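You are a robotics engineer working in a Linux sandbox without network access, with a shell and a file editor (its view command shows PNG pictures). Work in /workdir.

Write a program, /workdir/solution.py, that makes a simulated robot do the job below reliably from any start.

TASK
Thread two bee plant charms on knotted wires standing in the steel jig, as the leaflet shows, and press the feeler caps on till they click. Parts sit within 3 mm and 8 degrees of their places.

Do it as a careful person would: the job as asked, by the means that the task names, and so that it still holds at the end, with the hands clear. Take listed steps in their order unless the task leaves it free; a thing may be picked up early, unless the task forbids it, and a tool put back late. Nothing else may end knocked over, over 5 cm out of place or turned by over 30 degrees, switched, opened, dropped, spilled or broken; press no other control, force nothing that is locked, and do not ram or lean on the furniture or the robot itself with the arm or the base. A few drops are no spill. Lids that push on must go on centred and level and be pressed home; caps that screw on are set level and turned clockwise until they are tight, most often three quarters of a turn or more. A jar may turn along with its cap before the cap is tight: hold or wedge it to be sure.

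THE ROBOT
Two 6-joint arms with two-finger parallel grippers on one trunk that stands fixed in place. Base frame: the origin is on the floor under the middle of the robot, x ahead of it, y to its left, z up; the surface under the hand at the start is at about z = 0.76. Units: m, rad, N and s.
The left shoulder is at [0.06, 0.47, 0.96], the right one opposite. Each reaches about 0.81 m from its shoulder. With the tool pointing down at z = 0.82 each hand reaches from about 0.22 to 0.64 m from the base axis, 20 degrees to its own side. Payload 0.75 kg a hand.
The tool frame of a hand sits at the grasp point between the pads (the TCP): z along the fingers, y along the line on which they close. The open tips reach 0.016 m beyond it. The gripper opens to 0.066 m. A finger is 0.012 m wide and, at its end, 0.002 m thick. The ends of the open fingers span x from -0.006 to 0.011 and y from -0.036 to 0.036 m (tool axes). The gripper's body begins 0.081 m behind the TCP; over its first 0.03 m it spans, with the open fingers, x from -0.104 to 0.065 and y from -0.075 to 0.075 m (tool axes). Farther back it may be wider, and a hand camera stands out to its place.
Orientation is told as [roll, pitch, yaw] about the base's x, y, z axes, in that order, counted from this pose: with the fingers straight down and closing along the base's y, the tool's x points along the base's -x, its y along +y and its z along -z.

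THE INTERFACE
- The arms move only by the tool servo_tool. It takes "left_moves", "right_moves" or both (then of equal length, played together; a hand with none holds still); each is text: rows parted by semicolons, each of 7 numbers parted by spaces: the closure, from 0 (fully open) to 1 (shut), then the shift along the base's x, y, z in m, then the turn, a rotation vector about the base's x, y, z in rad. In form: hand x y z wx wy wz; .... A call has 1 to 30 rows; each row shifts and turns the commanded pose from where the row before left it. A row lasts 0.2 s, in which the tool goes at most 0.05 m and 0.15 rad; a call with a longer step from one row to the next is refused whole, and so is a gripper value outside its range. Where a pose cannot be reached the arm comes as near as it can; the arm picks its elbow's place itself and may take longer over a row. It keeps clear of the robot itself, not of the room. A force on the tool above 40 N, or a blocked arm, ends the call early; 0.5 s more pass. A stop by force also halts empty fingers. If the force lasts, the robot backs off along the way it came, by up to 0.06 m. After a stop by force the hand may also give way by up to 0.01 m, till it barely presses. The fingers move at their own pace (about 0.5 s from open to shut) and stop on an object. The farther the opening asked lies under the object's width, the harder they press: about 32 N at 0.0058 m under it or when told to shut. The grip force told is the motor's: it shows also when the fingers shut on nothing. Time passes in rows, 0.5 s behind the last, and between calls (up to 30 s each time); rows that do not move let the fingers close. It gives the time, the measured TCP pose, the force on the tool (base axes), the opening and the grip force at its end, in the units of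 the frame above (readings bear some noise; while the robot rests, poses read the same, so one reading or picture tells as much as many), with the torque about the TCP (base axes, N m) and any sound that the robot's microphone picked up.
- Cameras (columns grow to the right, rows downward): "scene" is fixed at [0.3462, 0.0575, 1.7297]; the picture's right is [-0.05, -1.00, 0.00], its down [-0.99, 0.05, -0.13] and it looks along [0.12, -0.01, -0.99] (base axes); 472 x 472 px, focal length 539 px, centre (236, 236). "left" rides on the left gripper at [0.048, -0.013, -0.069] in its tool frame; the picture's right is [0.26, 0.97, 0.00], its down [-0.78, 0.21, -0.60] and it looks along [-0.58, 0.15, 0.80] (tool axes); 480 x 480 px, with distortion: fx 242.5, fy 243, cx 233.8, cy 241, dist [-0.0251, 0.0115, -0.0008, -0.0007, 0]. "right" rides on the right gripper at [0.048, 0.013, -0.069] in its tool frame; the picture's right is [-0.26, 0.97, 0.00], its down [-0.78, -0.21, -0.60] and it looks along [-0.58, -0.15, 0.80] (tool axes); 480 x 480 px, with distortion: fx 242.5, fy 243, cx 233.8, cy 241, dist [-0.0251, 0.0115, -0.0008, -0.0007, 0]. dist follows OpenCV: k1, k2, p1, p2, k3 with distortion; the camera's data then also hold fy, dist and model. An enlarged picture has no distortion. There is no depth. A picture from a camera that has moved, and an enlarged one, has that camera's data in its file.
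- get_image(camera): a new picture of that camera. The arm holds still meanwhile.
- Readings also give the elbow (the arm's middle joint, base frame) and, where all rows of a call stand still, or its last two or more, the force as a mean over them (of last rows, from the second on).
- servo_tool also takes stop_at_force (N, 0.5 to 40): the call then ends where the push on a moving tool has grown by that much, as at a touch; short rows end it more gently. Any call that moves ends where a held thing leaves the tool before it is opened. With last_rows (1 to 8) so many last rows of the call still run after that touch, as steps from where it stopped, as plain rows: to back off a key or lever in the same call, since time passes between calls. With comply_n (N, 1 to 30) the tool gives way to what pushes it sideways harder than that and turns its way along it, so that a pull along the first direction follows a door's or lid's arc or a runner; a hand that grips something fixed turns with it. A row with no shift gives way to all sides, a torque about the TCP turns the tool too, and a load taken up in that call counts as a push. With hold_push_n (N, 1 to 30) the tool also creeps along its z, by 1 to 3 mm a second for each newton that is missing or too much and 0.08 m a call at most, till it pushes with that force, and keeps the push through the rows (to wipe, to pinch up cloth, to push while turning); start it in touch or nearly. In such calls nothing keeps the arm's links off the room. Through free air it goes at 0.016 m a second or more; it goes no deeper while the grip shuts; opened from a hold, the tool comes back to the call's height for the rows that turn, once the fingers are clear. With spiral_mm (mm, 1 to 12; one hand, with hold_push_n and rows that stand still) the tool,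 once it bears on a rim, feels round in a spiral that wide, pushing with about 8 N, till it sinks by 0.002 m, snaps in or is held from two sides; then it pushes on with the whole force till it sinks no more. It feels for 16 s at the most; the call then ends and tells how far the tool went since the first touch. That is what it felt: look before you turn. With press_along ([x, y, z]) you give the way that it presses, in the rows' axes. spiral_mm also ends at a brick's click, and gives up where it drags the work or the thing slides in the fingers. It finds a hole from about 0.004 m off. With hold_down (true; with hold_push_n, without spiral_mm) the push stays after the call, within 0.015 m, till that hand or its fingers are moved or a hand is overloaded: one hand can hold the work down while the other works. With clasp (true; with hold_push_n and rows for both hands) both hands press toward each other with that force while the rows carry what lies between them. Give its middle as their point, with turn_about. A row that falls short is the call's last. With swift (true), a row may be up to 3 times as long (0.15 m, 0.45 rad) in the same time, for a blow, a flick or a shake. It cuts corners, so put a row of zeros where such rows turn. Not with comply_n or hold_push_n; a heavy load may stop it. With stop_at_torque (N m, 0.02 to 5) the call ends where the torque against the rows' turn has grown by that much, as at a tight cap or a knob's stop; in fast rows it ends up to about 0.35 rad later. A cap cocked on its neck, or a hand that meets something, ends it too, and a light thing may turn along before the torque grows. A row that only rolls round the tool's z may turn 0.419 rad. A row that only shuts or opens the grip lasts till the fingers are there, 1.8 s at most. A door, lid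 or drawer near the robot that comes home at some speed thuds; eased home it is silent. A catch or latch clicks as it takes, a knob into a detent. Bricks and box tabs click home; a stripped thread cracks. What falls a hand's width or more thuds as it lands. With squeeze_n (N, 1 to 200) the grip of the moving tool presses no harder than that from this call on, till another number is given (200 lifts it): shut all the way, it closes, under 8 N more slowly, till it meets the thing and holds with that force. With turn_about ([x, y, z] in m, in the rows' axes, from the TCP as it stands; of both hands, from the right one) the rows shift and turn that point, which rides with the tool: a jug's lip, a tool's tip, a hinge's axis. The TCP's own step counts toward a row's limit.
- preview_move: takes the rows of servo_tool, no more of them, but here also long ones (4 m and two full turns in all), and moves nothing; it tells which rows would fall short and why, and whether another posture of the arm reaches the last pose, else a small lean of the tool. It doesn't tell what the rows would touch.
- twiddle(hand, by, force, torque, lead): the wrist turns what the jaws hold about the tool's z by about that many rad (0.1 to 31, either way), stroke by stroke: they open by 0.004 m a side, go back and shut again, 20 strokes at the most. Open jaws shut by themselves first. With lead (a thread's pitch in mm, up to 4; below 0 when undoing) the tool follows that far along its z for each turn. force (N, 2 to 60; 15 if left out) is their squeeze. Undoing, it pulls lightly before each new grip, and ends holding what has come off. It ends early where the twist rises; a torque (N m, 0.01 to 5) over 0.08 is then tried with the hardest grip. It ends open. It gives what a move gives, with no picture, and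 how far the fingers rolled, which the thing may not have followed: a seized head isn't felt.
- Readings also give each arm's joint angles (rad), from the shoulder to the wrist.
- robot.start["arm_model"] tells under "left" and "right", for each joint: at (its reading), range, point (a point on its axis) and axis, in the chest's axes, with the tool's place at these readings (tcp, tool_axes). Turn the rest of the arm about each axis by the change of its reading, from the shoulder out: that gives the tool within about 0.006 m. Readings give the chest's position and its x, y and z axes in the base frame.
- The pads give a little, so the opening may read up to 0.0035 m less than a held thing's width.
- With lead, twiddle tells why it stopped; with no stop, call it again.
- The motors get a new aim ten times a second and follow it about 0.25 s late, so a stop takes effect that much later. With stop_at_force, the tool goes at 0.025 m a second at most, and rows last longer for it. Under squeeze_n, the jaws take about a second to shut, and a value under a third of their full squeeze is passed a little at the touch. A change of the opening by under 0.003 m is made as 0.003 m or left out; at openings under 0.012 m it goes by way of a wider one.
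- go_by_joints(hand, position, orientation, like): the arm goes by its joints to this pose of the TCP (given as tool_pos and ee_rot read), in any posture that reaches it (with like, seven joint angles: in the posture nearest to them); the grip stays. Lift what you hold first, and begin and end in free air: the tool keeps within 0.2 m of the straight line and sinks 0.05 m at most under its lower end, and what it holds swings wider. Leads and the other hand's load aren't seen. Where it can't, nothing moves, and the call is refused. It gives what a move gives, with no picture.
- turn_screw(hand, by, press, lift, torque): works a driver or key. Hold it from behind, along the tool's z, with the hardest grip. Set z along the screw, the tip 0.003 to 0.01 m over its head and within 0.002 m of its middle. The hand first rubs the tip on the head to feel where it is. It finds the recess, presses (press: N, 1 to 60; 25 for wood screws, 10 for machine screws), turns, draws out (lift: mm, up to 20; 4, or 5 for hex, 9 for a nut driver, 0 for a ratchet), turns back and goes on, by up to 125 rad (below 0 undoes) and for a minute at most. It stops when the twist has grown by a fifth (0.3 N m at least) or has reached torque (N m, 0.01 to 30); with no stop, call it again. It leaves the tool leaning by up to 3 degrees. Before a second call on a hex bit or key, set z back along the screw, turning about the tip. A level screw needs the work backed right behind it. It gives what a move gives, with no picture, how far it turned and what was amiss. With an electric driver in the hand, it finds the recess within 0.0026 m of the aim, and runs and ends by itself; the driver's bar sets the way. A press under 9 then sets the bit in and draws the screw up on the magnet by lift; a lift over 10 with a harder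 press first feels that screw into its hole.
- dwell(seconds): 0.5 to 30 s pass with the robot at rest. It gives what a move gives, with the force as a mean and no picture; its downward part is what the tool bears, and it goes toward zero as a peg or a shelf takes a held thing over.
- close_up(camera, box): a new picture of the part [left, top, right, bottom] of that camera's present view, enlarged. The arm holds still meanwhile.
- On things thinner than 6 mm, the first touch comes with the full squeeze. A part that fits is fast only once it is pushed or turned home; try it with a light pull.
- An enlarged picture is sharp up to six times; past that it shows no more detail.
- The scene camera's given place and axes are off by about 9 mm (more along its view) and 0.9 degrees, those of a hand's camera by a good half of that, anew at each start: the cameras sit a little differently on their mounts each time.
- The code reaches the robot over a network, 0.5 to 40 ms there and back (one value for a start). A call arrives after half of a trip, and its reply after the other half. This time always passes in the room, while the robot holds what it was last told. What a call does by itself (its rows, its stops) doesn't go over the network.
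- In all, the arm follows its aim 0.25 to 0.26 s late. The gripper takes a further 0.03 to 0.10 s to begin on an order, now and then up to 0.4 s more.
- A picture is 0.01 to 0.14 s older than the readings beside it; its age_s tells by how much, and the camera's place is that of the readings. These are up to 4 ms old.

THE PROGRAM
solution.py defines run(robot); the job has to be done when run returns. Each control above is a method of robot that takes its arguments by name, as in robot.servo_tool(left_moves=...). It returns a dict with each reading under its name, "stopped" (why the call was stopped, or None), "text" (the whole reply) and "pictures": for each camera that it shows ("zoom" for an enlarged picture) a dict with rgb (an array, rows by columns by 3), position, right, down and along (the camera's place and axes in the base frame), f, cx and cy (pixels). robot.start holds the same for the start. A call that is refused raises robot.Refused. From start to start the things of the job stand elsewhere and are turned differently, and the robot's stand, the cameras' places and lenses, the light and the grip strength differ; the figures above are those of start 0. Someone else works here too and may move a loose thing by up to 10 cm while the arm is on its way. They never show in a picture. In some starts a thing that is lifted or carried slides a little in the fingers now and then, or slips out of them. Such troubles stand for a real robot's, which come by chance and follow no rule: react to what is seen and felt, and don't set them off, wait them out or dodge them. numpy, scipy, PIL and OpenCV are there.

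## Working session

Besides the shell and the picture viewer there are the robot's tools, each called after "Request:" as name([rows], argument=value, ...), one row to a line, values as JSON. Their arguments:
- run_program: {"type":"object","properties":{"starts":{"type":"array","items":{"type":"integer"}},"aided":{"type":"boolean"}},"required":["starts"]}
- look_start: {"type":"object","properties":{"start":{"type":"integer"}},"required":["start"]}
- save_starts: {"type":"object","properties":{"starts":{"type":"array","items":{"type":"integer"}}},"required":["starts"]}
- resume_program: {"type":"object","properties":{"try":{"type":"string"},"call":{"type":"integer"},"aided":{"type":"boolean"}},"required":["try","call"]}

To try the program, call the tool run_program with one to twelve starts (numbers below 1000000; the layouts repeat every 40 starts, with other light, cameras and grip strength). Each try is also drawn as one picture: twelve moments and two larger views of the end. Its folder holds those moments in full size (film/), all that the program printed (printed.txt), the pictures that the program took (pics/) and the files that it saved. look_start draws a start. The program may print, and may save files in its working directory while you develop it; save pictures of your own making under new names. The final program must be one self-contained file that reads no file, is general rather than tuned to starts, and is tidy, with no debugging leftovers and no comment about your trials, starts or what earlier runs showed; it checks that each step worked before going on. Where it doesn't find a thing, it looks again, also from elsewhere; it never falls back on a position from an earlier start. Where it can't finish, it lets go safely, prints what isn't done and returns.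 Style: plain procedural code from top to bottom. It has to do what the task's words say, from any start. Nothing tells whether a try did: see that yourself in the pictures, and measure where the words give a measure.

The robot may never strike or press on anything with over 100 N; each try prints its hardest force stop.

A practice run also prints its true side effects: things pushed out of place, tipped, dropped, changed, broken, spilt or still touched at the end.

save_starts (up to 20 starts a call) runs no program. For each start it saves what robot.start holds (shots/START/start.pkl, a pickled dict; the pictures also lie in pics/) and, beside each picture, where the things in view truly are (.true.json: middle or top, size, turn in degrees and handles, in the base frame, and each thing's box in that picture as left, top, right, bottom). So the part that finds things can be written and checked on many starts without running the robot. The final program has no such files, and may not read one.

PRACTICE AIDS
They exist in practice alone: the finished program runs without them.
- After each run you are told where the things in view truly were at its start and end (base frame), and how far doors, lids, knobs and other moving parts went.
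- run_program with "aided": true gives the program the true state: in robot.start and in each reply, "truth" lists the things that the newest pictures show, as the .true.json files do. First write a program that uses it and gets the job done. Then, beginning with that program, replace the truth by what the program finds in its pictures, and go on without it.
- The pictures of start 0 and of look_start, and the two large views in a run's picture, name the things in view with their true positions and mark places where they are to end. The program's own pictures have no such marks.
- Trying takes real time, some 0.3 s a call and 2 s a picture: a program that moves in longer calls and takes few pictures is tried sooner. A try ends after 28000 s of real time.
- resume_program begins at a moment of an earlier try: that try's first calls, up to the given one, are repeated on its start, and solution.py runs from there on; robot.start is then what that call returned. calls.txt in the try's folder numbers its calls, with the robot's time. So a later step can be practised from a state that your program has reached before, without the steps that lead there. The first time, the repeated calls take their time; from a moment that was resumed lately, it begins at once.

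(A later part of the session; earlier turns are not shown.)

```bash
cd /workdir; cat src/20_camera.py src/25_shapes.py
```

```text
# ---------------------------------------------------------------- pictures

def camera_frame(picture):
    left, _, right = np.linalg.svd(np.array([picture["right"], picture["down"], picture["along"]]).T)
    return frame(left @ right, np.array(picture["position"]) * 1e3)


def make_view(picture, pose):
    return dict(rgb=np.asarray(picture["rgb"], np.float32), pose=pose, f=picture["f"],
                centre=np.array([picture["cx"], picture["cy"]]) - 0.5)


def camera_pose(hand):
    return tool_pose(hand) @ ARM[hand]["mount"]


def project(view, points):
    local = carry(inverse(view["pose"]), points)
    return local[..., :2] / np.maximum(local[..., 2:], 1) * view["f"] + view["centre"]


def rays(view, pixels):
    """World directions through pixels, scaled to a depth of one."""
    flat = (np.asarray(pixels, float) - view["centre"]) / view["f"]
    return np.concatenate([flat, np.ones_like(flat[..., :1])], -1) @ view["pose"][:3, :3].T


def look(camera, at=None, span=60.0, slack=0.5):
    """An undistorted picture: the whole view, or about span mm across around a world point.

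    Its slack is how many mm things may show aside from where the camera's pose puts them.
    """
    whole = STATE["robot"].start["pictures"][camera]
    size, pose = whole["rgb"].shape[0], camera_pose(camera)
    middle, half = np.full(2, size / 2), size / 2
    if at is not None:
        local = carry(inverse(pose), at)
        half = np.clip(span / 2 / max(local[2], 1) * whole["f"], size / 12, size / 2)
        middle = np.clip(project(make_view(whole, pose), at), half, size - half)
    box = [float(edge) for edge in np.r_[middle - half, middle + half]]
    view = make_view(STATE["robot"].close_up(camera=camera, box=box)["pictures"]["zoom"], pose)
    view.update(camera=camera, slack=slack, slopes=tone_slopes(view["rgb"], 1.1),
                arms={hand: (ARM[hand]["joints"], ARM[hand]["opening"]) for hand in HANDS})
    keep(view)  #DEV
    return view


def sample(image, pixels):
    """Interpolates a grey or colour image; the border goes on outside it."""
    flat = np.float32(pixels).reshape(-1, pixels.shape[-2] if pixels.ndim > 2 else 1, 2)
    values = cv2.remap(image, flat, None, cv2.INTER_LINEAR, borderMode=cv2.BORDER_REPLICATE)
    return values.reshape(pixels.shape[:-1] + image.shape[2:])


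def in_picture(view, pixels, border=3):
    return ((pixels > border) & (pixels < len(view["rgb"]) - 1 - border)).all(-1)


def peak(scores, places):
    """Place and height of the highest score in each row, between the samples."""
    index, row = scores[:, 1:-1].argmax(1) + 1, np.arange(len(scores))
    before, top, after = scores[row, index - 1], scores[row, index], scores[row, index + 1]
    bend = np.clip((before - after) / (2 * (before - 2 * top + after) - 1e-9), -1, 1)
    return places[index] + bend * (places[1] - places[0]), top


def pixel_slopes(view, points, normals):
    """How many pixels each point moves along its picture normal for 1 mm along each world axis."""
    local = carry(inverse(view["pose"]), points)
    inward = -(normals * local[:, :2]).sum(1, keepdims=True) / local[:, 2:]
    return np.hstack([normals, inward]) @ view["pose"][:3, :3].T * view["f"] / local[:, 2:]


# ---------------------------------------------------------------- the board, and calibration on it

TABLE_HEIGHT = 760.0
CALIBRATION_POSES = (
    (-130, 90, 250, -10, 0, 0), (-120, 130, 190, -5, 35, 0), (-150, 40, 180, -20, 15, 35), (-40, 190, 185, -85, 30, -10),
    (-110, 220, 200, -60, -10, -30), (20, 120, 230, -50, 35, 130), (10, 90, 230, -35, 35, -130), (-60, 60, 190, -50, 25, 10))


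def blueness(view):
    return cv2.GaussianBlur(view["rgb"][..., 2] - view["rgb"][..., 0], (0, 0), 0.7)


def find_board(pictures):
    """Rough pose of the board in the base frame, from its blue mat."""
    grid = np.stack(np.meshgrid(np.arange(200, 850, 5.0), np.arange(-500, 500, 5.0), [TABLE_HEIGHT + MAT_TOP]), -1)[:, :, 0]
    votes = np.zeros(grid.shape[:2], np.float32)
    for camera, picture in pictures.items():
        view = make_view(picture, camera_frame(picture))
        pixels = project(view, grid)
        blue, bright = sample(blueness(view), pixels) > 25, sample(view["rgb"].max(2), pixels) > 70
        votes += np.where(blue, 1, -0.5 * bright) * in_picture(view, pixels) * (1 if camera == "scene" else 0.3)
    best = (-np.inf, None)
    for yaw in np.radians(np.arange(-40, 41, 2)):
        local = np.abs(carry(spin(2, -yaw), grid[:91, :91] - grid[45, 45])[..., :2]) - MAT
        mat = np.where(local.max(-1) < 0, 1, -1.0 * (local.max(-1) < 25)).astype(np.float32)
        fit = cv2.filter2D(votes, -1, mat, borderType=cv2.BORDER_CONSTANT)
        if fit.max() > best[0]:
            place = grid[np.unravel_index(fit.argmax(), fit.shape)]
            best = (fit.max(), shift(place - MAT_TOP * UP) @ spin(2, yaw))
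    return best[1]


def board_edges():
    """Points on the edges of the mat and of the jig's top: place, direction, way to the blue side, on the mat."""
    rows = []
    for pose, half, height, way in ((np.eye(4), MAT, MAT_TOP, -1), (STATE["jig"], JIG, JIG_TOP, 1)):
        for across in (0, 1):
            out, along = pose[:3, across], pose[:3, 1 - across]
            for side in (-1, 1):
                for run in np.arange(2, 2 * half[1 - across], 4.5) - half[1 - across]:
                    place = carry(pose, height * UP) + out * side * half[across] + along * run
                    rows.append(np.r_[place, along, out * side * way, way < 0])
    rows = np.array(rows)
    return rows[:, :3], rows[:, 3:6], rows[:, 6:9], rows[:, 9] > 0


def rising_edge(image, usable, pixels, normals, reach):
    places = np.arange(-reach - 1.5, reach + 1.6, 0.5)
    line = pixels[:, None] + places[:, None] * normals[:, None]
    values = sample(image, line)
    rise = (values[:, 4:] - values[:, :-4]) * (in_picture(dict(rgb=image), line) & (sample(usable, line) > 0.9))[:, 2:-2]
    return peak(rise, places[2:-2])


def fit_board(view, reaches):
    """Camera pose from the board's edges, a matrix that whitens its error, and how many points fit; None if too few do."""
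    view, start = dict(view), view["pose"]
    points, along, to_blue, on_mat = board_edges()
    blue, not_red = blueness(view), cv2.GaussianBlur(-view["rgb"][..., 0], (0, 0), 0.5)
    dark = (cv2.GaussianBlur(view["rgb"].max(2), (0, 0), 1) < 62) & (blue < 12)
    usable = 1 - cv2.dilate(np.float32(dark), np.ones((7, 7)))
    for reach in reaches:
        pixels = project(view, points)
        normals = unit(project(view, points + along * 0.1) - pixels)[:, ::-1] * [-1, 1]
        normals *= np.sign(((project(view, points + to_blue * 0.1) - pixels) * normals).sum(1))[:, None]
        gap, rise = rising_edge(blue, usable, pixels, normals, reach)
        good = (rise > np.where(on_mat, 35, 14)) & (on_mat | (reach < 15))
        good &= carry(inverse(view["pose"]), points)[:, 2] > 20
        if reach <= 3:
            sharper, rise = rising_edge(not_red, usable, pixels, normals, reach)
            good, gap = good & (rise > 10) & (np.abs(sharper - gap) < 1.2), sharper
        if good.sum() < 40:
            return None
        seen, normals = (pixels + gap[:, None] * normals)[good], normals[good]
        for slack in (3, 3, 1, 1, 1, 1):
            miss = ((seen - project(view, points[good])) * normals).sum(1)
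            slopes = pixel_slopes(view, points[good], normals)
            rows = -np.hstack([np.cross(points[good] - view["pose"][:3, 3], slopes), slopes])
            scale = max(0.4, 0.15 * reach) * slack
            weight = 1 / (1 + (miss / scale) ** 2) ** 2
            prior = np.diag(np.repeat([0.08, 15.0], 3) ** -2) * scale ** 2 * (10 if reach > 5 else 0.1)
            normal = rows.T @ (rows * weight[:, None]) + prior
            pull = rows.T @ (weight * miss) - prior @ twist_between(start, view["pose"])
            view["pose"] = nudged(view["pose"], np.linalg.solve(normal, pull))
    fitting = np.abs(miss) < 0.8
    if fitting.sum() < 40 or fitting.mean() < 0.7:
        return None
    covariance = np.linalg.inv(normal) * 0.8 ** 2 + np.diag(np.repeat([1.5e-3, 0.4], 3) ** 2)
    return view["pose"], np.linalg.inv(np.linalg.cholesky(covariance)), fitting.sum()


def search_board(view):
    """Like fit_board(), for a camera that may be some centimetres from where it is thought to be."""
    fits = [fit_board(dict(view, pose=shift([x, y, 0]) @ view["pose"]), (30, 20, 12, 6, 3, 2)) for x in (0, -25, 25) for y in (0, -40, 40)]
    fits = [fit for fit in fits if fit]
    return next((fit for fit in fits if fit[2] > max(other[2] for other in fits) - 8), None)


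def calibrate(hand, sightings, drawn_base, drawn_mount, pad_seen=None):
    """Fits joint offsets, the arm's base and the camera's mount to sightings: joints and a fit of the board."""
    spread = np.r_[0.03, 0.03, 0.03, 0.05, 0.05, 0.08, 0.01, 0.01, 0.04, 20, 20, 6, 0.008, 0.008, 0.008, 5, 5, 5]
    joints = np.array([sighting[0] for sighting in sightings])
    shoulder = shift(SHOULDER * [1, SIDE[hand], 1])

    def misses(scaled):
        values = scaled * spread
        ARM[hand].update(offsets=values[:6], mount=nudged(drawn_mount, values[12:]),
                         base=nudged(drawn_base @ shoulder, values[6:12]) @ inverse(shoulder))
        cameras = tool_pose(hand, joints) @ ARM[hand]["mount"]
        pad = np.zeros(3) if pad_seen is None else (carry(ARM[hand]["mount"], pad_seen) - PAD) / [0.15, 0.05, 0.25]
        return np.array([whiten @ twist_between(camera, seen) for camera, (_, seen, whiten, _) in zip(cameras, sightings)]
                        + [np.r_[pad, 0, 0, 0]])

    scaled, trust = np.zeros(18), np.ones((len(sightings) + 1, 1))
    for _ in range(6):
        miss = misses(scaled)
        rows = np.array([((misses(scaled + step) - miss) * trust).ravel() for step in np.eye(18) * 1e-4]).T / 1e-4
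        scaled -= np.linalg.solve(rows.T @ rows + np.eye(18), rows.T @ (miss * trust).ravel() + scaled)
        trust = 1 / np.sqrt(1 + (length(misses(scaled))[:, None] / 5) ** 2)
    return length(misses(scaled))[:-1]


def find_pad(hand, views):
    """Where the middle of the pads lies in the camera's frame, from the outline of the fingers."""
    SHAPES["fingers"] = fingers_shape(ARM[hand]["opening"])
    aloft = shift(600 * UP)
    copies = [dict(view, pose=aloft @ ARM[hand]["mount"], arms={}, slack=0.01) for view in views]
    fit = refine("fingers", aloft @ shift(PAD), copies, (0.002, 0.002, 0.002, 2, 2, 2), reaches=(2.5, 2.5, 1.5, 1, 0.7, 0.7))
    log("pad", hand, fit["pose"][:3, 3] - 600 * UP - PAD, round(fit["score"], 2))  #DEV
    return carry(inverse(copies[0]["pose"]), fit["pose"][:3, 3])


def calibrate_arm(hand):
    """Looks at the board from several postures and fits the arm's true geometry. Returns the views."""
    drawn, views, sightings = (ARM[hand]["base"], ARM[hand]["mount"]), [], []
    shape_fingers(hand, 66)
    for row in CALIBRATION_POSES:
        if not travel(hand, posture(hand, *row)):
            log("calibration pose left out", hand, row)  #DEV
            continue
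        views.append(look(hand))
        fit = search_board(views[-1]) if len(sightings) < 4 else fit_board(views[-1], (12, 6, 3, 2))
        if fit:
            sightings.append((ARM[hand]["joints"], *fit))
            calibrate(hand, sightings, *drawn)
    sightings = []
    for view in views:
        view["pose"] = tool_pose(hand, view["arms"][hand][0]) @ ARM[hand]["mount"]
        fit = fit_board(view, (12, 6, 3, 2))
        if fit:
            sightings.append((view["arms"][hand][0], *fit))
            view["pose"] = fit[0]
    miss = calibrate(hand, sightings, *drawn, find_pad(hand, views)) if sightings else np.zeros(0)
    log("calibrated", hand, len(views), miss.round(1), (ARM[hand]["offsets"] * 1e3).round(0), twist_between(drawn[1], ARM[hand]["mount"]) * [1e3, 1e3, 1e3, 1, 1, 1])  #DEV
    return views if (miss < 8).sum() >= 4 else None


def calibrate_arms():
    """Calibrates both arms on the board. Returns their views, or None if it isn't seen well enough."""
    for _ in range(3):
        for hand in HANDS * 2:
            park(hand)
        base, views = inverse(find_board(STATE["robot"].get_image(camera="scene")["pictures"])), []
        log("board", base[:3, 3], "was", ARM["left"]["base"][:3, 3])  #DEV
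        for hand in HANDS:
            park(OTHER[hand])
            ARM[hand]["base"] = base
            views.append(calibrate_arm(hand))
            base = ARM[hand]["base"]
        log("shoulders", shoulder_of("left"), shoulder_of("right"))  #DEV
        if all(views) and abs(length(shoulder_of("left") - shoulder_of("right")) - 2 * SHOULDER[1]) < 15:
            return views[0] + views[1]
    return None


def wake(robot):
    """Takes the first readings and a first guess at where the board and the cameras are."""
    STATE.clear()
    STATE.update(robot=robot, things=[], capped=[], in_vain={}, heard="", jig=shift([*JIG_MIDDLE, 0]), table=np.eye(4))
    pictures = robot.start["pictures"]
    base = inverse(find_board(pictures))
    for hand in HANDS:
        ARM[hand] = dict(base=base, offsets=np.zeros(6), closure=0.0, held=None, sweep=[], play=PLAY.copy(),
                         unsure=np.array([np.diag([0, (share * play) ** 2]) for play, share in zip(PLAY, (0.3, 0.1, 0.1, 0.2, 0.15, 0.2))]))
    take_readings(robot.start)
    for hand in HANDS:
        settle_aim(hand)
        ARM[hand]["mount"] = inverse(links(hand, ARM[hand]["joints"])[2]) @ camera_frame(pictures[hand])


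# ---------------------------------------------------------------- places to look from

def effort(hand, joints):
    """How far postures are from the present one, with a surcharge near the ends of the joints' ranges."""
    room = np.minimum(joints - JOINT_LOW, JOINT_HIGH - joints)
    return np.abs(joints - ARM[hand]["joints"]) @ [1, 1, 1, 0.4, 0.5, 0.3] + 8 * np.maximum(0.2 - room, 0).sum(-1)


def viewpoints(hand, at, size, distances, elevations, count=14000):
    """Random free postures from which neither arm hides a thing of some size from a hand's camera, and the cameras' places."""
    arm, other, draw = ARM[hand], ARM[OTHER[hand]], lambda low, high: RNG.uniform(low, high, count)
    distance, aside = draw(*distances), np.radians(draw(-4, 42))
    sight = shift(at) @ spin(2, draw(-np.pi, np.pi)) @ spin(1, np.radians(90 + draw(*elevations)))
    tools = (sight @ shift(-np.outer(distance, UP)) @ spin(2, RNG.vonmises(0, 1.0, count)) @ spin(1, aside)
             @ shift(-arm["mount"][:3, 3]))
    joints = joints_for(hand, tools)
    fingers = np.array(finger_balls(arm["opening"]))
    offsets = fingers[:, :3] - arm["mount"][:3, 3]
    toward = np.c_[-np.sin(aside), np.zeros(count), np.cos(aside)]
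    ahead, local = toward @ offsets.T, toward @ arm["mount"][:3, :3]
    off_line = np.sqrt(np.maximum(length(offsets) ** 2 - ahead ** 2, 0)) - fingers[:, 3]
    usable = ~np.isnan(joints[:, 0]) & (off_line > ahead / distance[:, None] * size / 2).all(1)
    usable &= np.arctan(np.abs(local[:, :2]).max(1) / local[:, 2]) + 0.65 * size / distance < 0.76
    joints, cameras = joints[usable], (tools[usable] @ arm["mount"])[:, :3, 3]
    if len(joints):
        centres, radii = arm_balls(OTHER[hand], other["joints"], other["opening"])
        line = at + (cameras - at)[:, None] * np.linspace(0.15, 0.9, 16)[:, None]
        usable = gaps(line, np.zeros(1), boxes(centres[radii > 9], 0, radii[radii > 9])).min(1) > 5
        usable &= clearance(hand, joints, arm["opening"], obstacles(hand)) > 12
        joints, cameras = joints[usable], cameras[usable]
    return joints, cameras


def place_camera(hand, marks, size, distances, elevations, dislike, without):
    """Brings a hand's camera to where it sees some world points. dislike() is a cost for the side that it looks from."""
    at, other = marks.mean(0), OTHER[hand]
    shape_fingers(hand, 66)
    joints, cameras = viewpoints(hand, at, size, distances, elevations)
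    cost = 0.25 * effort(hand, joints) + length(cameras - at) / 100 + dislike(unit(cameras - at))
    solids = screens(dict(camera=hand, arms={other: (ARM[other]["joints"], ARM[other]["opening"])}), without)
    choices = np.argsort(cost)[:500]
    cost = cost[choices] + [6 * hidden(cameras[choice], marks, solids).any(1).mean() for choice in choices]
    return any(travel(hand, joints[choice]) for choice in choices[np.argsort(cost)[:24:6]])


# ---------------------------------------------------------------- the parts' shapes

ORDER = ("wire", "tail", "body", "collar", "wings", "head", "cap")
ROUND = ORDER[:4]  # parts that may sit at any turn about the wire
# Height of each part's origin in the finished charm.
SEATS = dict(wire=135.3, tail=73.4, body=89.4, collar=104.3, wings=112.3, head=122.3, cap=133.6)
# Each part has its own frame: origin in the middle of its bead, z along the hole. The finished
# charm has every part's axes parallel to the world's. Profiles list (z, radius) from the bottom up.
PROFILES = {
    "tail": ((-5, 2.3), (-4.15, 3.3), (-2.45, 4.7), (-0.75, 5.5), (0.9, 5.95), (3.35, 6.0), (5, 4.45)),
    "body": ((-11, 2.85), (-10, 4.15), (-8, 5.35), (-4.95, 6.5), (-3.15, 6.9), (0, 7.07), (2.1, 6.95), (4.45, 6.65),
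             (8, 5.35), (10, 4.15), (11, 2.85)),
    "collar": ((-3.9, 3.6), (-3.3, 5.4), (-2, 6.35), (0, 6.75), (2, 6.35), (3.3, 5.4), (3.9, 3.6)),
    "wings": ((-4.05, 3.9), (-3.55, 4.5), (3.55, 4.5), (4.05, 3.9)),
    "head": ((-6.03, 2.6), (-5.7, 3.8), (-5, 4.9), (-3.5, 6.08), (-1.8, 6.63), (0, 6.76), (1.8, 6.63), (3.5, 6.08),
             (5, 4.9), (5.7, 3.8), (6.03, 2.6)),
    "cap": ((-5.25, 3.96), (-3.7, 5.47), (3.3, 5.47), (5.25, 3.45)),
}
BLADE = np.array([(4.65, -1.9), (4.65, 2.5), (12.3, 8.9), (18.3, 11.8), (24.95, 10.35), (27.55, 4.55), (24.75, -2.25),
                  (18.3, -5.8), (10.45, -5.4)])
FEELER = np.array([7.5, 16.3])
MOUTH = 1.87  # radius of a hole at the bead's face
HOLES, COUNTERSINK = (35.0, -35.0), 2.6  # the holes lie along the jig's y
WIRE, KNOT = 121.0, (-71.8, -66.9)  # the wire's frame lies at its top
# How an outline's inside differs from its outside in (brightness, warmth); zeros stand for any way.
DARK, LIGHT, WARM, COLD, ANY = (-1.0, 0.3), (1.0, 0.0), (0.0, 0.8), (-0.7, -0.3), (0.0, 0.0)


def turned(profile, count=36):
    angles = np.linspace(0, 2 * np.pi, count, endpoint=False)
    return np.vstack([np.c_[radius * np.cos(angles), radius * np.sin(angles), np.full(count, z)] for z, radius in profile])


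def ball(centre, radius, count=20):
    return centre + turned([(radius * np.sin(a), radius * np.cos(a)) for a in np.linspace(-1.4, 1.4, count // 2)], count)


def planes_of(points, margin=0.0):
    """The faces of a convex solid as rows (outward normal, offset), moved outward by a margin."""
    return np.unique(ConvexHull(points).equations.round(2), axis=0) - [0, 0, 0, margin]


def blade(side, inset, thickness):
    sides = unit(np.roll(BLADE, -1, 0) - BLADE)
    corners = BLADE + inset * (sides - np.roll(sides, 1, 0)) / np.abs(np.linalg.det(np.stack([sides, np.roll(sides, 1, 0)], 1)))[:, None]
    return np.array([(x, y * side, z) for y, z in corners for x in (-thickness / 2, thickness / 2)])


def make_shape(kind):
    """A part as convex pieces with their contrasts and weights, the solids that hide things, and balls that fill it."""
    if kind == "wire":
        knot = [(z, 2.7) for z in KNOT]
        return dict(pieces=[(turned([(0, 0.7), (-WIRE, 0.7)], 12), ANY, 1), (turned(knot), ANY, 1)], solids=[planes_of(turned(knot, 12))],
                    balls=np.array([(0, 0, z, 1.5) for z in np.linspace(-WIRE + 1.5, 0, 21)] + [(0, 0, np.mean(KNOT), 3.5)]))
    if kind == "jig":
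        top = np.array([(x * JIG[0], y * JIG[1], JIG_TOP) for x in (-1, 1) for y in (-1, 1)])
        pieces = [(top, ANY, 1)] + [(turned([(JIG_TOP, COUNTERSINK)]) + [0, y, 0], ANY, 2) for y in HOLES]
        return dict(pieces=pieces, solids=[], balls=np.c_[top * 0.6 + 0.4 * JIG_TOP * UP, np.full(4, 25)])
    profile = np.array(PROFILES[kind])
    (bottom, _), (top, _), radius = profile[0], profile[-1], profile[:, 1].max()
    pieces = [(turned(profile), dict(tail=DARK, head=DARK, wings=ANY).get(kind, WARM), 1)]
    pieces += [(turned([(z, MOUTH)], 24), ANY, 2) for z in (bottom, top)[:1 if kind == "cap" else 2]]
    solids = [planes_of(turned(profile, 12), -0.05)]
    balls = [(0, 0, z, min(radius, top)) for z in np.unique([min(bottom + radius, 0), 0, max(top - radius, 0)])]
    if radius > top + 1:
        balls += [(*place, top) for place in turned([(0, radius - top)], 6)]
    if kind in ("tail", "wings", "cap"):
        pieces += [(turned([crease]), ANY, 0.6) for crease in dict(tail=profile[-2:], wings=profile[::3], cap=profile)[kind]]
    if kind == "body":
        bands = ((0, 4, WARM), (3, 5, COLD), (4, 7, WARM), (6, 8, COLD), (7, 11, WARM))
        pieces[:1] = [(turned(profile[first:last]), contrast, 1) for first, last, contrast in bands]
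    for side in (1, -1):
        if kind == "head":
            pieces.append((carry(spin(2, np.pi + side * 0.48) @ shift([6.85, 0, 0.9]) @ spin(1, np.pi / 2 - 0.1),
                                 turned([(0, 1.57), (0.4, 1.0)], 12)), LIGHT, 3))
        if kind == "cap":
            pieces.append((ball(np.r_[0, FEELER * [side, 1]], 1.5), DARK, 2))
            solids.append(planes_of(ball(np.r_[0, FEELER * [side, 1]], 1.4, 8)))
            balls += [(0, side * y, z, size) for y, z, size in ((1.6, 6.5, 1), (2.3, 9, 1), (3.3, 11.5, 1), (5, 14, 1), (*FEELER, 1.7))]
        if kind == "wings":
            pieces += [(blade(side, 0, 0.5), DARK, 0.6), (blade(side, 0.85, 0.02), LIGHT, 0.6)]
            solids.append(planes_of(blade(side, 1.1, 0.04)))
            balls += [(0, side * y, z, 1.5) for y, z in np.vstack([BLADE, (BLADE + np.roll(BLADE, 1, 0)) / 2, BLADE / 2 + [8, 1.5]]) * 0.94 + [1, 0.2]]
    return dict(pieces=pieces, solids=solids, balls=np.array(balls, float))


SHAPES = {kind: make_shape(kind) for kind in (*PROFILES, "wire", "jig")}


def load_balls(kind, pose):
    balls = SHAPES[kind]["balls"]
    return np.c_[carry(pose, balls[:, :3]), balls[:, 3]]


def thing_boxes(thing):
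    balls = load_balls(thing["kind"], thing["pose"])
    return boxes(balls[:, :3], 0, balls[:, 3] + thing.get("doubt", 0))


def finger_points(opening, side, depths):
    sections = [(depth, finger_section(depth, opening)) for depth in depths]
    return np.array([(x, side * y, TIP - depth) for depth, (low, high, inner, outer) in sections
                     for x in (low, high) for y in (inner, outer)])


def finger_solids(opening, margin):
    return [planes_of(finger_points(opening, side, depths), margin) for side in (1, -1) for depths in ((0, 34), (34, 55, 85))]


def fingers_shape(opening):
    fingers = [finger_points(opening, side, (0, 34)) - PAD for side in (1, -1)]
    return dict(pieces=[(points, DARK, 1) for points in fingers], solids=[planes_of(points, -0.1) for points in fingers],
                balls=np.array([(0, side * opening / 2, -10, 12) for side in (1, -1)]))


def moved_planes(pose, planes):
    normals = planes[:, :3] @ pose[:3, :3].T
    return np.c_[normals, planes[:, 3] - normals @ pose[:3, 3]]


def screens(view, without=()):
    """The solids that may hide something in a view: bench, fingers and parts."""
    found = [np.c_[np.vstack([np.eye(3), -np.eye(3)]), np.r_[-box[:3], box[:3]] - np.tile(box[3:6], 2)] for box in bench()[1:5]]
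    found[1][2, 3] += 0.5  # so that the jig doesn't hide its own top
    for hand, (joints, opening) in view["arms"].items():
        own = hand == view["camera"]
        tool = view["pose"] @ inverse(ARM[hand]["mount"]) if own else tool_pose(hand, joints)
        found += [moved_planes(tool, planes) for planes in finger_solids(opening, 0.25 if own else 0.7)]
    for thing in STATE["things"]:
        if all(thing is not skip for skip in without):
            found += [moved_planes(thing["pose"], planes) for planes in SHAPES[thing["kind"]]["solids"]]
    return found


def hidden(eye, points, solids):
    """Which points lie behind or in a solid, seen from the eye; one column for each solid."""
    planes, firsts = np.float32(np.vstack(solids)), np.cumsum([0] + [len(planes) for planes in solids[:-1]])
    start, end = planes @ np.float32([*eye, 1]), np.float32(points) @ planes[:, :3].T + planes[:, 3]
    share = start / (start - end + 1e-9)
    enter = np.maximum.reduceat(np.where(start > 0, np.where(end < 0, share, 2), 0), firsts, 1)
    return enter < np.minimum.reduceat(np.where((start <= 0) & (end > 0), share, 1), firsts, 1)
```

```bash
cd /workdir; cat src/30_fit.py
```

```text
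# ---------------------------------------------------------------- fitting shapes to pictures

CHANCE, SURE = 0.3, 0.55  # the edge scores that clutter reaches, and from which a fit is believed


def scale_at(view, point):
    """Pixels to the millimetre."""
    return view["f"] / max(carry(inverse(view["pose"]), point)[2], 10)


def tone_slopes(rgb, blur):
    """Slopes of brightness and warmth along the rows, then down the columns."""
    logs = np.log(cv2.GaussianBlur(rgb, (0, 0), blur) + 10)
    tones = logs @ np.float32([[0.33, 0.5], [0.33, 0.5], [0.33, -1]])
    return np.dstack([cv2.Sobel(tones, -1, 1, 0, scale=0.125), cv2.Sobel(tones, -1, 0, 1, scale=0.125)])


def edge_strength(slopes, normals, contrast):
    """How strong an edge with these outward normals and this contrast is."""
    across = slopes[..., :2] * normals[..., :1] + slopes[..., 2:] * normals[..., 1:]
    along = slopes[..., 2:] * normals[..., :1] - slopes[..., :2] * normals[..., 1:]
    signed = -(across * contrast).sum(-1) - 1.2 * np.abs((along * contrast).sum(-1))
    return np.maximum(np.where(np.any(contrast, -1), signed, 0.7 * (length(across) - 1.2 * length(along))), 0)


def near_screens(view, kind, pose, without, reach):
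    """Those screens of a view that come near a part."""
    balls = load_balls(kind, pose)
    solids = screens(view, without)
    grown = [planes - [0, 0, 0, reach + balls[:, 3].max()] for planes in solids]
    return [planes for planes, near in zip(solids, hidden(view["pose"][:3, 3], balls[:, :3], grown).any(0)) if near]


def outline(view, shape, pose, solids, spacing):
    """The visible outline: world points, pixels, outward normals in the picture, and the piece of each."""
    rows, seen_from = [], inverse(view["pose"]) @ pose
    for number, (points, _, _) in enumerate(shape["pieces"]):
        local = carry(seen_from, points)
        flat = local[:, :2] * (max(seen_from[2, 3], 10) / np.maximum(local[:, 2:], 10))
        loop = cv2.convexHull(np.float32(flat), returnPoints=False)[:, 0]
        ahead = np.r_[loop[1:], loop[0]]
        sides = flat[ahead] - flat[loop]
        lengths = np.hypot(*sides.T) + 1e-9
        run = np.cumsum(lengths)
        at = np.arange(spacing / 2, run[-1], spacing)
        side = np.searchsorted(run, at)
        share = ((run[side] - at) / lengths[side])[:, None]
        rows.append(np.hstack([points[loop[side]] * share + points[ahead[side]] * (1 - share),
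                               sides[side, ::-1] * [1, -1] / lengths[side, None], np.full((len(at), 1), number)]))
    rows = np.vstack(rows)
    points = carry(pose, rows[:, :3])
    pixels = project(view, points)
    solids = solids + [moved_planes(pose, planes) for planes in shape["solids"]]
    shown = in_picture(view, pixels) & ~hidden(view["pose"][:3, 3], points, solids).any(1)
    return points[shown], pixels[shown], rows[shown, 3:5], rows[shown, 5].astype(int)


def edge_maps(view, at, half, contrasts, slack):
    """Edge scores around a point at 3 px/mm, for each contrast and 16 directions, spread by slack mm."""
    step, size = scale_at(view, at) / 3, int(6 * half)
    corner = project(view, at) - step * size / 2
    grid = corner + step * np.stack(np.meshgrid(np.arange(size), np.arange(size)), -1)
    slopes = tone_slopes(sample(cv2.GaussianBlur(view["rgb"], (0, 0), 0.4 * step), grid), 0.5)
    maps = []
    for contrast in contrasts:
        for angle in np.arange(16) * np.pi / 8:
            strength = edge_strength(slopes, np.float32([np.cos(angle), np.sin(angle)]), np.float32(contrast))
            score = strength / (strength + 0.04)
            for _ in range(int(3 * slack)):
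                score = np.maximum(score, cv2.dilate(score, np.ones((3, 3))) * (1 - 0.12 / slack))
            maps.append(score - cv2.blur(score, (31, 31)) * 0.5 - CHANCE / 2)
    return np.array(maps), corner, step


def search(kind, guesses, views, reach, without, rounds):
    """The best poses of a part near some guesses at one place, and the best guess of each tilt. Shifts go up to reach."""
    shape, at = SHAPES[kind], guesses[0][:3, 3]
    contrasts = sorted({contrast for _, contrast, _ in shape["pieces"]})
    layers = np.array([16 * contrasts.index(contrast) for _, contrast, _ in shape["pieces"]])
    weights = np.array([weight for _, _, weight in shape["pieces"]], np.float32)
    shifts = np.stack(np.meshgrid(*[np.linspace(-far, far, 2 * int(far / 0.7) + 1) for far in reach]), -1).reshape(-1, 3)
    half = max(length(points).max() for points, _, _ in shape["pieces"]) + 1.5 * length(reach) + 6
    tables = []
    for view in views:
        maps, corner, step = edge_maps(view, at, half, contrasts, 1.2)
        moves = np.round((project(view, at + shifts) - project(view, at)) / step / 2) @ [2, 2 * maps.shape[2]]
        moves, which = np.unique(moves.astype(int), return_inverse=True)
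        tables.append((view, near_screens(view, kind, guesses[0], without, 20), maps, corner, step, moves, which))

    def tried(pose):
        pose, total = frame(pose[:3, :3], at), -0.3 * length(shifts / (np.array(reach) + 0.1)) ** 2
        for view, solids, maps, corner, step, moves, which in tables:
            _, pixels, normals, pieces = outline(view, shape, pose, solids, 1.0)
            layer = layers[pieces] + np.round(np.arctan2(normals[:, 1], normals[:, 0]) * 8 / np.pi).astype(int) % 16
            places = np.round((pixels - corner) / step).astype(int) @ [1, maps.shape[2]] + layer * maps[0].size
            total = total + (weights[pieces] @ maps.take(places[:, None] + moves, mode="clip"))[which]
        return total.max(), shift(shifts[total.argmax()]) @ pose

    found = sorted((tried(guess) for guess in guesses), key=lambda trial: -trial[0])
    by_tilt = {round(pose[2, 2], 1): pose for _, pose in found[::-1]}
    for count, spread in rounds:
        found = sorted(found, key=lambda trial: -trial[0])[:count]
        for number in range(len(found)):
            for _ in range(12 if spread else 0):
                trial = tried(nudged(found[number][1], np.r_[RNG.normal(0, spread, 3), 0, 0, 0]))
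                found[number] = max(found[number], trial, key=lambda trial: trial[0])
    return [pose for _, pose in found] + list(by_tilt.values())


def refine(kind, pose, views, spread=(0.15, 0.15, 0.15, 3, 3, 3), without=(), reaches=(1.2, 1.2, 0.8, 0.8, 0.5, 0.35, 0.35)):
    """Draws a part's outline onto the nearest edges. Each view may be off by its slack.

    Returns the pose, the mean edge score in all and in each view, how much outline each view shows, the
    evidence over chance in all and for each piece, and the views' offsets.
    """
    shape, start, offsets = SHAPES[kind], pose, np.zeros((len(views), 2))
    contrasts, weights = (np.array([piece[column] for piece in shape["pieces"]]) for column in (1, 2))
    solids = [near_screens(view, kind, pose, without, 3) for view in views]
    prior = np.r_[spread, np.repeat([view["slack"] for view in views], 2)] ** -2.0
    for reach in reaches:
        rows, gaps_seen, trust, scores, counts, owners = [], [], [], [], [], []
        for number, view in enumerate(views):
            points, pixels, normals, pieces = outline(view, shape, pose, solids[number], 0.4)
            if len(points) == 0:
                continue
            scale, places = scale_at(view, pose[:3, 3]), np.linspace(-reach, reach, 25)
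            line = pixels[:, None] + scale * (offsets[number] + places[:, None] * normals[:, None])
            strength = edge_strength(sample(view["slopes"], line), normals[:, None], contrasts[pieces, None])
            gap, best = peak(np.sqrt(strength) * np.exp(-0.7 * (places / reach) ** 2), places)
            slopes = pixel_slopes(view, points, normals) / scale
            rows.append(np.hstack([np.cross(points - pose[:3, 3], slopes), slopes, np.kron(np.eye(len(views))[number], normals)]))
            gaps_seen.append(gap)
            trust.append(weights[pieces] * best ** 2 / (best ** 2 + 0.02))
            nearby = strength[:, np.abs(places) <= max(0.15, 1 / scale)].max(1)
            scores.append(nearby / (nearby + 0.012))
            counts.append(weights[pieces] * 0.4)
            owners.append(np.c_[pieces, np.full(len(pieces), number)])
        if not rows:
            nothing = np.zeros(len(views))
            return dict(pose=start, score=0.0, evidence=0.0, offsets=offsets, shown=nothing, scores=nothing, pieces=0 * weights)
        rows, gap, trust, scores, counts, owners = (np.concatenate(part) for part in (rows, gaps_seen, trust, scores, counts, owners))
        change, so_far = np.zeros(len(prior)), np.r_[twist_between(start, pose), offsets.ravel()]
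        for width in (1.0, 0.5, 0.35, 0.35):
            weight = trust / (1 + ((gap - rows @ change) / (width * reach)) ** 2) ** 2 / 0.4 ** 2
            normal = rows.T @ (rows * weight[:, None]) + np.diag(prior)
            change = np.linalg.solve(normal, rows.T @ (weight * gap) - prior * so_far)
        pose, offsets = nudged(pose, change[:6]), offsets + change[6:].reshape(-1, 2)
    shown = np.bincount(owners[:, 1], counts, len(views))
    return dict(pose=pose, score=scores @ counts / counts.sum(), evidence=(scores - CHANCE) @ counts, offsets=offsets,
                shown=shown, scores=np.bincount(owners[:, 1], scores * counts, len(views)) / (shown + 1),
                pieces=np.bincount(owners[:, 0], (scores - CHANCE) * counts, len(weights)))


def believed(fit, evidence=60):
    return fit["score"] > SURE and fit["evidence"] > evidence


def borne_out(fit, score):
    """Whether each view that should show a fair length of the outline does so."""
    return ((fit["scores"] > score) | (fit["shown"] < 7)).all()


def shown_by_all(fit, shown):
    """Whether every view shows some mm of the outline clearly."""
    return fit["score"] > SURE and (fit["scores"] > 0.5).all() and (fit["shown"] > shown).all()


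def best_fit(fits):
    return max(fits, key=lambda fit: fit["evidence"])


def resting_turns(kind):
    """The ways in which a part may stand or lie."""
    tilts, steps = {"wings": ((0, 20, 90, 110, 180, -20, -90, -110), 12), "cap": ((0, 80, 105, 130, -80, -105, -130), 9),
                    "tail": ((0, 60, 100, 180, -60, -100), 6), "head": ((0, 90, 180, -90), 6)}.get(kind, ((0, 90), 8))
    turns = [spin(2, yaw) @ spin(1, np.radians(tilt)) for tilt in tilts
             for yaw in np.arange(steps if tilt % 180 or kind in ("wings", "cap") else 1) * np.pi / steps]
    return [turn @ spin(2, angle) for turn in turns for angle in np.arange(12 if kind == "head" else 1) * np.pi / 6]


def identify(kind, place, views, reach, without, upright):
    """The pose of a part that is near a place, upright or else turned in any way."""
    def best_of(poses):
        return best_fit(refine(kind, pose, views, without=without) for pose in poses)

    guesses = [shift(place) @ turn for turn in resting_turns(kind) if turn[2, 2] > 0.99 or not upright]
    fit = best_of(search(kind, guesses, views, reach, without, ((4, 0.1),) if upright else ((12, 0.15), (4, 0.07))))
    spins = 24 if kind in ("head", "cap") else 1
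    spun = [fit["pose"] @ spin(2, angle) @ spin(0, flip) for angle in np.arange(spins) * np.pi / 12 for flip in (0, np.pi)]
    return best_fit([fit, best_of(search(kind, spun, views, (1.5, 1.5, 1.5), without, ((6, 0.07),)))])


def refit(thing, views, reach, turn, pose=None):
    """The pose of a thing that may have shifted by up to reach, and turned by about turn, from its last or a given pose."""
    kind, pose = thing["kind"], thing["pose"] if pose is None else pose
    if kind == "wire":
        guesses, spread = [shift(place) @ pose for place in ring_places(reach, 1.2)], (turn / 4, turn / 4, 0.001, reach, reach, reach)
    else:
        turns = [nudged(pose, np.r_[way * turn, 0, 0, 0]) for way in np.vstack([np.eye(3), -np.eye(3)]) if turn > 0.12]
        guesses = [pose] + search(kind, [pose] + turns, views, (reach,) * 3, [thing], ((1 + len(turns) // 2, turn / 1.5),))
        spread = (turn,) * 3 + (reach / 2,) * 3
    fit = best_fit(refine(kind, guess, views, spread, [thing]) for guess in guesses)
    if kind in ROUND:
        fit["pose"] = fit["pose"] @ spin(2, -yaw_of(inverse(pose) @ fit["pose"]))
    mark(views, kind, fit); log("  refit", kind, show(fit["pose"]), twist_between(pose, fit["pose"]) * [57, 57, 57, 1, 1, 1], fit["scores"], round(fit["evidence"]))  #DEV
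    return fit


def ring_places(reach, spacing):
    """Level shifts that cover a disc."""
    return np.vstack([np.zeros(3)] + [turned([(0, ring * spacing)], 6 * ring) for ring in range(1, round(reach / spacing) + 1)])


def wire_aside(wire, view, reach):
    """The level direction across a view, and how far along it a standing wire's foot and top show from where they were."""
    pose, places = wire["pose"], np.arange(-reach - 3, reach + 3.1, 0.2)
    across = unit(np.cross(UP, view["pose"][:3, 3] - pose[:3, 3]))
    ends = np.stack(np.meshgrid(np.arange(-2.4, 2.5, 0.4), np.arange(-reach, reach + 0.1, 0.2)), -1).reshape(-1, 2)
    points, _, normals, _ = outline(view, SHAPES["wire"], pose, near_screens(view, "wire", pose, [wire], 3), 0.5)
    if len(points) == 0:
        return across, np.zeros(2)
    pixels = project(view, points[:, None] + places[:, None] * across)
    strength = edge_strength(sample(view["slopes"], pixels), normals[:, None], np.zeros(2)) * in_picture(view, pixels)
    down = -carry(inverse(pose), points)[:, 2] / (WIRE - 25)
    columns = np.round((ends @ [down, 1 - down] - places[0]) / 0.2).astype(int).clip(0, len(places) - 1)
    total = (strength / (strength + 0.012))[np.arange(len(points)), columns].sum(1) - ((ends / [1.5, reach / 2]) ** 2).sum(1)
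    return across, ends[total.argmax()]


def fit_wire(wire, views, reach):
    """The pose of a standing wire whose top may have leant over by up to reach since it was last seen."""
    across, aside = (np.array(column) for column in zip(*[wire_aside(wire, view, reach) for view in views]))
    foot, top = np.linalg.solve(across.T @ across + 0.01 * np.eye(3), across.T @ aside).T
    guess = nudged(wire["pose"], np.r_[np.cross(UP, top - foot) / (WIRE - 25), top])
    fit = best_fit(refine("wire", guess @ shift(rise * UP), views, (0.008, 0.008, 0.001, 1, 1, 0.7), [wire], (0.8, 0.6, 0.4, 0.3))
                   for rise in (0, -1.3, 1.3, -2.6, 2.6, 3.9))
    mark(views, "wire", fit); log("  wire", show(fit["pose"]), fit["scores"], fit["shown"], round(fit["evidence"]))  #DEV
    return fit


def fit_jig(views, reach):
    """The pose of the jig, which may have slid by up to reach since it was last seen."""
    guesses = [STATE["jig"] @ spin(2, angle) for angle in np.arange(-reach, reach + 0.1, 2) / 100]
    guesses = [STATE["jig"]] + search("jig", guesses, views, (reach, reach, 0), (), ((3, 0),))
    fit = best_fit(refine("jig", guess, views, (1e-4, 1e-4, 0.03, 2, 2, 0.3)) for guess in guesses)
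    mark(views, "jig", fit); log("  jig", show(fit["pose"]), fit["scores"], round(fit["evidence"]))  #DEV
    return fit


def aligned(view, holder):
    """The view with its camera moved so that the other hand's fingers show where that hand's joints put them."""
    SHAPES["fingers"] = fingers_shape(ARM[holder]["opening"])
    pads, bare = tool_pose(holder) @ shift(PAD), dict(view, slack=0.01, arms={view["camera"]: view["arms"][view["camera"]]})
    guesses = [pads] + search("fingers", [pads], [bare], (3.5, 3.5, 3.5), (), ())
    fit = best_fit(refine("fingers", guess, [bare], (1e-3,) * 3 + (1.5,) * 3) for guess in guesses)
    moved = fit["pose"][:3, 3] - pads[:3, 3]
    sight = unit(pads[:3, 3] - view["pose"][:3, 3])
    moved -= sight * (moved @ sight)
    log("  aligned", moved, round(fit["score"], 2), round(fit["evidence"]))  #DEV
    if fit["evidence"] < 8:
        return dict(view, slack=1.2)
    realign(view, shift(-moved) @ view["pose"])  #DEV
    return dict(view, pose=shift(-moved) @ view["pose"], slack=0.25 if fit["score"] > 0.5 else 0.8)
```

```bash
cd /workdir; cat src/35_survey.py
```

```text
# ---------------------------------------------------------------- finding and inspecting parts

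TABLE = np.array([[-160.0, -380.0], [195.0, 380.0]])  # the part of the table that is searched
SURVEY_POSES = ((-130, 90, 250, -10, 0, 0), (-110, 220, 200, -60, -10, -30), (10, 90, 230, -35, 35, -130), (20, 120, 230, -50, 35, 130))


def parts(kind, threaded=False):
    return [thing for thing in STATE["things"] if thing["kind"] == kind and ("hole" in thing) == threaded]


def missing():
    return [kind for kind in ORDER if len(parts(kind)) + len(parts(kind, True)) < 2]


def stack(hole):
    """The wire at a hole of the jig and the parts on it, from the bottom up."""
    return [thing for kind in ORDER for thing in parts(kind, True) if thing["hole"] == hole]


def open_holes(kind):
    return [hole for hole in (0, 1) if len(stack(hole)) == ORDER.index(kind)]


def seat(kind, hole, turn=0.0):
    return STATE["jig"] @ shift([0, HOLES[hole], SEATS[kind]]) @ spin(2, turn)


def lean_through(hole, point):
    """Leans the wire at a hole, with the parts on it, so that it runs through a world point."""
    foot = carry(seat("wire", hole), (12 - WIRE) * UP)
    axis = nudged(shift(foot), np.r_[np.cross(UP, unit(point - foot)), 0, 0, 0])
    for thing in stack(hole):
        thing["pose"] = axis @ shift((SEATS[thing["kind"]] - foot[2]) * UP) @ spin(2, yaw_of(thing["pose"]))


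def middle_of(thing):
    return carry(thing["pose"], dict(wire=np.mean(KNOT), wings=3, cap=5, jig=JIG_TOP).get(thing["kind"], 0) * UP)


def span_of(thing):
    return dict(wire=75, wings=72, cap=40, jig=130).get(thing["kind"], 34) + 2 * thing["doubt"]


def nearer_hand(place):
    return "left" if carry(inverse(ARM["left"]["base"]), place)[1] > 0 else "right"


def free_hand(place):
    """The hand that is to look at a place; the other one goes out of its way."""
    hand = nearer_hand(place)
    hand = OTHER[hand] if ARM[hand]["held"] else hand
    park(OTHER[hand])
    return hand


def look_from_elsewhere(hand, thing, eyes, elevations, facing, span):
    """One more close picture of a thing, from another side than some earlier eyes; none if there is no such place."""
    at = middle_of(thing)
    covered = unit(np.reshape(eyes, (-1, 3)) - at)
    marks = at + ring_places(4, 4) + np.outer([0, 3, -3, 3, -3, 3, -3], UP)
    placed = place_camera(hand, marks, span_of(thing) * 0.6, (110, 110 + max(span, 110)), elevations,
                          lambda sides: 4 * np.exp(5 * (np.abs(sides @ covered.T) - 1)).sum(1) - sides @ facing, [thing])
    return [look(hand, at, span)] if placed else []


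def eyes_of(views):
    return [view["pose"][:3, 3] for view in views]


def tidy_pose(kind, pose):
    """Of the poses that look the same, the one with the part's y level and its z up, or else toward the nearer shoulder."""
    inward = unit(shoulder_of(nearer_hand(pose[:3, 3])) - pose[:3, 3]) * [1, 1, 0]
    if kind in ("body", "collar") and pose[:3, 2] @ (UP + 0.5 * inward) < 0:
        pose = pose @ spin(0, np.pi)
    return pose @ spin(2, np.arctan2(pose[2, 1], pose[2, 0])) if kind in ROUND and abs(pose[2, 2]) < 0.9 else pose


def inspect(thing, kinds=()):
    """Finds the kind and the exact pose of a thing that is within its doubt of where it is thought to be."""
    hand, views = free_hand(thing["pose"][:3, 3]), []
    upright = "hole" in thing or thing["kind"] == "wire"
    elevations, front = ((5, 50), np.array([-1.0, 0, 0])) if upright else ((20, 75), np.zeros(3))
    for _ in range(2):
        for _ in range(2):
            views += look_from_elsewhere(hand, thing, eyes_of(views), elevations, front, span_of(thing))
        if len(views) < 2:
            return False
        reach = (thing["doubt"] + 2, thing["doubt"] + 2, 3 if upright else 5)
        if thing["kind"] == "wire":
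            fit = dict(fit_wire(thing, views[-2:], 6), kind="wire")
        else:
            fit = best_fit(dict(identify(kind, thing["pose"][:3, 3], views[-2:], reach, [thing], upright), kind=kind)
                           for kind in kinds or [thing["kind"]])
        mark(views[-2:], fit["kind"], fit); log("inspect", fit["kind"], show(fit["pose"]), round(fit["score"], 2), fit["scores"], round(fit["evidence"]), fit["pieces"].round())  #DEV
        seen = believed(fit, 35 if upright else 45 if fit["kind"] in ("tail", "collar") else 60)
        if (seen and fit["scores"].min() > 0.5) or (fit["evidence"] < 20 and not upright):
            break
        if not upright:
            thing["pose"] = fit["pose"]
    if not seen:
        return False
    thing.update(kind=fit["kind"], pose=fit["pose"], doubt=0)
    views = views[-2:]
    for extra in range(4 if thing["kind"] == "head" else 0):
        if fit["pieces"][-2:].sum() > 35:
            break
        facing = -2 * thing["pose"][:3, 0] * (extra % 2 == 0)
        views += look_from_elsewhere(hand, thing, eyes_of(views), (15, 75), facing, span_of(thing))
        fit = identify("head", thing["pose"][:3, 3], views, (2, 2, 2), [thing], upright)
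        mark(views, "head", fit); log("  eyes", show(fit["pose"]), round(fit["score"], 2), fit["pieces"].round())  #DEV
        thing["pose"] = fit["pose"]
    thing["pose"] = tidy_pose(thing["kind"], thing["pose"])
    return True


def find_jig():
    """Looks where the jig has got to, and how the wires lean in it."""
    jig, views = dict(kind="jig", pose=STATE["jig"], doubt=10), []
    for wire in parts("wire", True):
        wire["doubt"] = 12
    hand = free_hand(jig["pose"][:3, 3])
    for reach in (8, 20, 45):
        while len(views) < 2 and (more := look_from_elsewhere(hand, jig, eyes_of(views), (35, 75), -UP, 150 + reach)):
            views += more
        fit = fit_jig(views, reach) if views else None
        if fit and shown_by_all(fit, 60) and believed(fit, 100):
            STATE["jig"] = shift(-fit["pose"][2, 3] * UP) @ fit["pose"]
            break
        views = views[1:]
    for wire in parts("wire", True):
        lean_through(wire["hole"], seat("wire", wire["hole"])[:3, 3])
        wire["doubt"] = 3
    for wire in parts("wire", True):
        inspect(wire)
        lean_through(wire["hole"], wire["pose"][:3, 3])


def seen_in_place(thing, hole):
    """Looks whether a part sits at its place at a hole of the jig. It counts as being there until it is forgotten."""
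    thing.update(pose=seat(thing["kind"], hole), hole=hole, doubt=3)
    STATE["things"] = all_but(thing) + [thing]
    if not inspect(thing) or thing["pose"][2, 3] < SEATS[thing["kind"]] - 2.5:
        return False
    if thing["kind"] == "wire":
        lean_through(hole, thing["pose"][:3, 3])
    return True


def odd_pixels(view):
    """How far each pixel differs in brightness and warmth from the bare surface around it, and which surface it shows."""
    eye, size = view["pose"][:3, 3], len(view["rgb"])
    ways = rays(view, np.stack(np.meshgrid(*[np.arange(0.5, size, 2)] * 2), -1))
    solids = screens(view) + [planes_of([*peg, 0] + turned([(0, 5.5), (17, 5.5), (22, 1.5)], 6)) for peg in PEGS]
    tones = np.log(cv2.GaussianBlur(view["rgb"], (0, 0), 0.5) + 10) @ np.float32([[0.33, 0.5], [0.33, 0.5], [0.33, -1]])
    odd, surfaces = np.zeros_like(tones), np.zeros((size, size))
    for number, height in enumerate((0, MAT_TOP, JIG_TOP), 1):
        points = eye + ways * (height - eye[2]) / np.minimum(ways[..., 2:], -0.05)
        bare = [np.abs(carry(inverse(STATE["table"]), points)[..., :2] - TABLE.mean(0)) < np.ptp(TABLE, axis=0) / 2, np.abs(points[..., :2]) < MAT,
                np.abs(carry(inverse(STATE["jig"]), points)[..., :2]) < JIG - 2][number - 1].all(-1)
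        if bare.any():
            shaded = gaps(points[bare], np.zeros(1), bench()[number:]) < 5
            bare[bare] = ~shaded & ~hidden(eye, points[bare] + 0.2 * UP, solids).any(1)
        bare = cv2.erode(cv2.resize(np.float32(bare), (size, size), interpolation=cv2.INTER_NEAREST), np.ones((3, 3)))
        weight = bare
        for blur, slack in ((30, 0.3), (16, 0.15), (9, 0.1)):
            usual = cv2.GaussianBlur(tones * weight[..., None], (0, 0), blur) / (cv2.GaussianBlur(weight, (0, 0), blur)[..., None] + 1e-9)
            weight = bare / (1 + (length(tones - usual) / slack) ** 2) ** 2
        odd, surfaces = odd + (tones - usual) * bare[..., None], np.where(bare, number, surfaces)
    return odd, surfaces


def survey_map(views):
    """A grid of places just over the bench, and at each how much the views show there: anything, warm colour, black."""
    grid = np.stack(np.meshgrid(*[np.arange(low, high, 2.0) for low, high in TABLE.T], [6.0], indexing="ij"), -1)[:, :, 0]
    grid = carry(STATE["table"], grid)
    on_jig = (np.abs(carry(inverse(STATE["jig"]), grid)[..., :2]) < JIG).all(-1)
    grid[..., 2] += np.where(on_jig, JIG_TOP, (np.abs(grid[..., :2]) < BOARD).all(-1) * MAT_TOP)
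    votes = np.zeros((*on_jig.shape, 4))
    for view in views:
        odd, surfaces = odd_pixels(view)
        unlike_shade = np.where(surfaces == 2, odd.max(-1), length(odd))
        signs = np.dstack([np.clip(unlike_shade / 0.15 - 1, 0, 1), odd[..., 1] > 0.6, (odd[..., 0] < -0.7) & (odd[..., 1] < 0.6), surfaces > 0])
        pixels, depth = project(view, grid), carry(inverse(view["pose"]), grid)[..., 2]
        weight = in_picture(view, pixels) * (depth > 50) * np.minimum(250 / length(grid - view["pose"][:3, 3]), 1) ** 2
        for high in (False, True):
            shown = cv2.GaussianBlur(np.float32(signs * ((surfaces == 3) == high)[..., None]), (0, 0), 1.2)
            votes += sample(shown, pixels) * (weight * (on_jig == high))[..., None]
    votes = cv2.GaussianBlur(votes, (0, 0), 1.5)
    return grid, votes[..., :3] / (votes[..., 3:] + 0.03 * len(views))


def survey_views():
    """Whole pictures of the bench from both hands, each time from somewhat different places."""
    views = []
    for hand in HANDS:
        park(OTHER[hand])
        shape_fingers(hand, 66)
        for row in SURVEY_POSES:
            if travel(hand, posture(hand, *RNG.normal(row, [12, 12, 5, 8, 3, 8]))):
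                views.append(look(hand))
    return views


def survey(views, tried):
    """Looks closely at the likeliest places in some whole pictures until no part is missing, but at none for a third time."""
    grid, votes = survey_map(views)
    strength = votes.sum(-1) * np.where((grid[..., 0] < 135) & (np.abs(grid[..., 1]) < 290), 1, 0.3)
    peaks = np.argwhere((strength == cv2.dilate(strength, np.ones((9, 9)))) & (strength > 0.22))
    keep_map(grid, votes)  #DEV
    for row, column in sorted(peaks, key=lambda peak: -strength[tuple(peak)])[:22]:
        place, (_, warm, black) = grid[row, column], votes[row, column]
        if not missing() or any(length(load_balls(thing["kind"], thing["pose"])[:, :3] - place).min() < 9 for thing in STATE["things"]):
            continue
        if sum(length(place - earlier) < 6 for earlier in tried) > 1:
            continue
        tried.append(place)
        log("candidate", place, votes[row, column])  #DEV
        groups = [("body", "cap", "collar", "tail")] if warm > 0.15 else [("head", "tail"), ("wings",)][::1 if black > 0.25 else -1]
        for kinds in groups:
            kinds = [kind for kind in kinds if kind in missing() or kind in ("body", "cap", "head")]
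            thing = dict(kind=(kinds or ["wings"])[-1], pose=shift(place), doubt=6)
            for _ in range(3 if "wings" in kinds else 0):
                weight = (length(grid - thing["pose"][:3, 3]) < 28) * np.clip(votes[..., 0] - 0.1 - votes[..., 1], 1e-6, 0.3)
                thing.update(pose=shift(np.tensordot(weight, grid) / weight.sum()), doubt=16)
            if set(kinds) & set(missing()) and inspect(thing, kinds):
                STATE["things"] = [other for other in STATE["things"] if length(other["pose"][:3, 3] - thing["pose"][:3, 3]) > 5] + [thing]
                break


def find_parts(kind):
    """Makes sure that the loose parts of a kind are known exactly, and searches the bench for any that are gone."""
    tried = []
    for attempt in range(4):
        for thing in parts(kind):
            if (thing["doubt"] or len(parts(kind)) + len(parts(kind, True)) > 2) and not inspect(thing):
                forget(thing)
        for hole in open_holes(kind) if attempt == 2 else ():
            if kind in missing() and not seen_in_place(thing := dict(kind=kind), hole):
                forget(thing)
        if kind not in missing():
            break
        survey(follow_board(survey_views()), tried)
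    return parts(kind)
```

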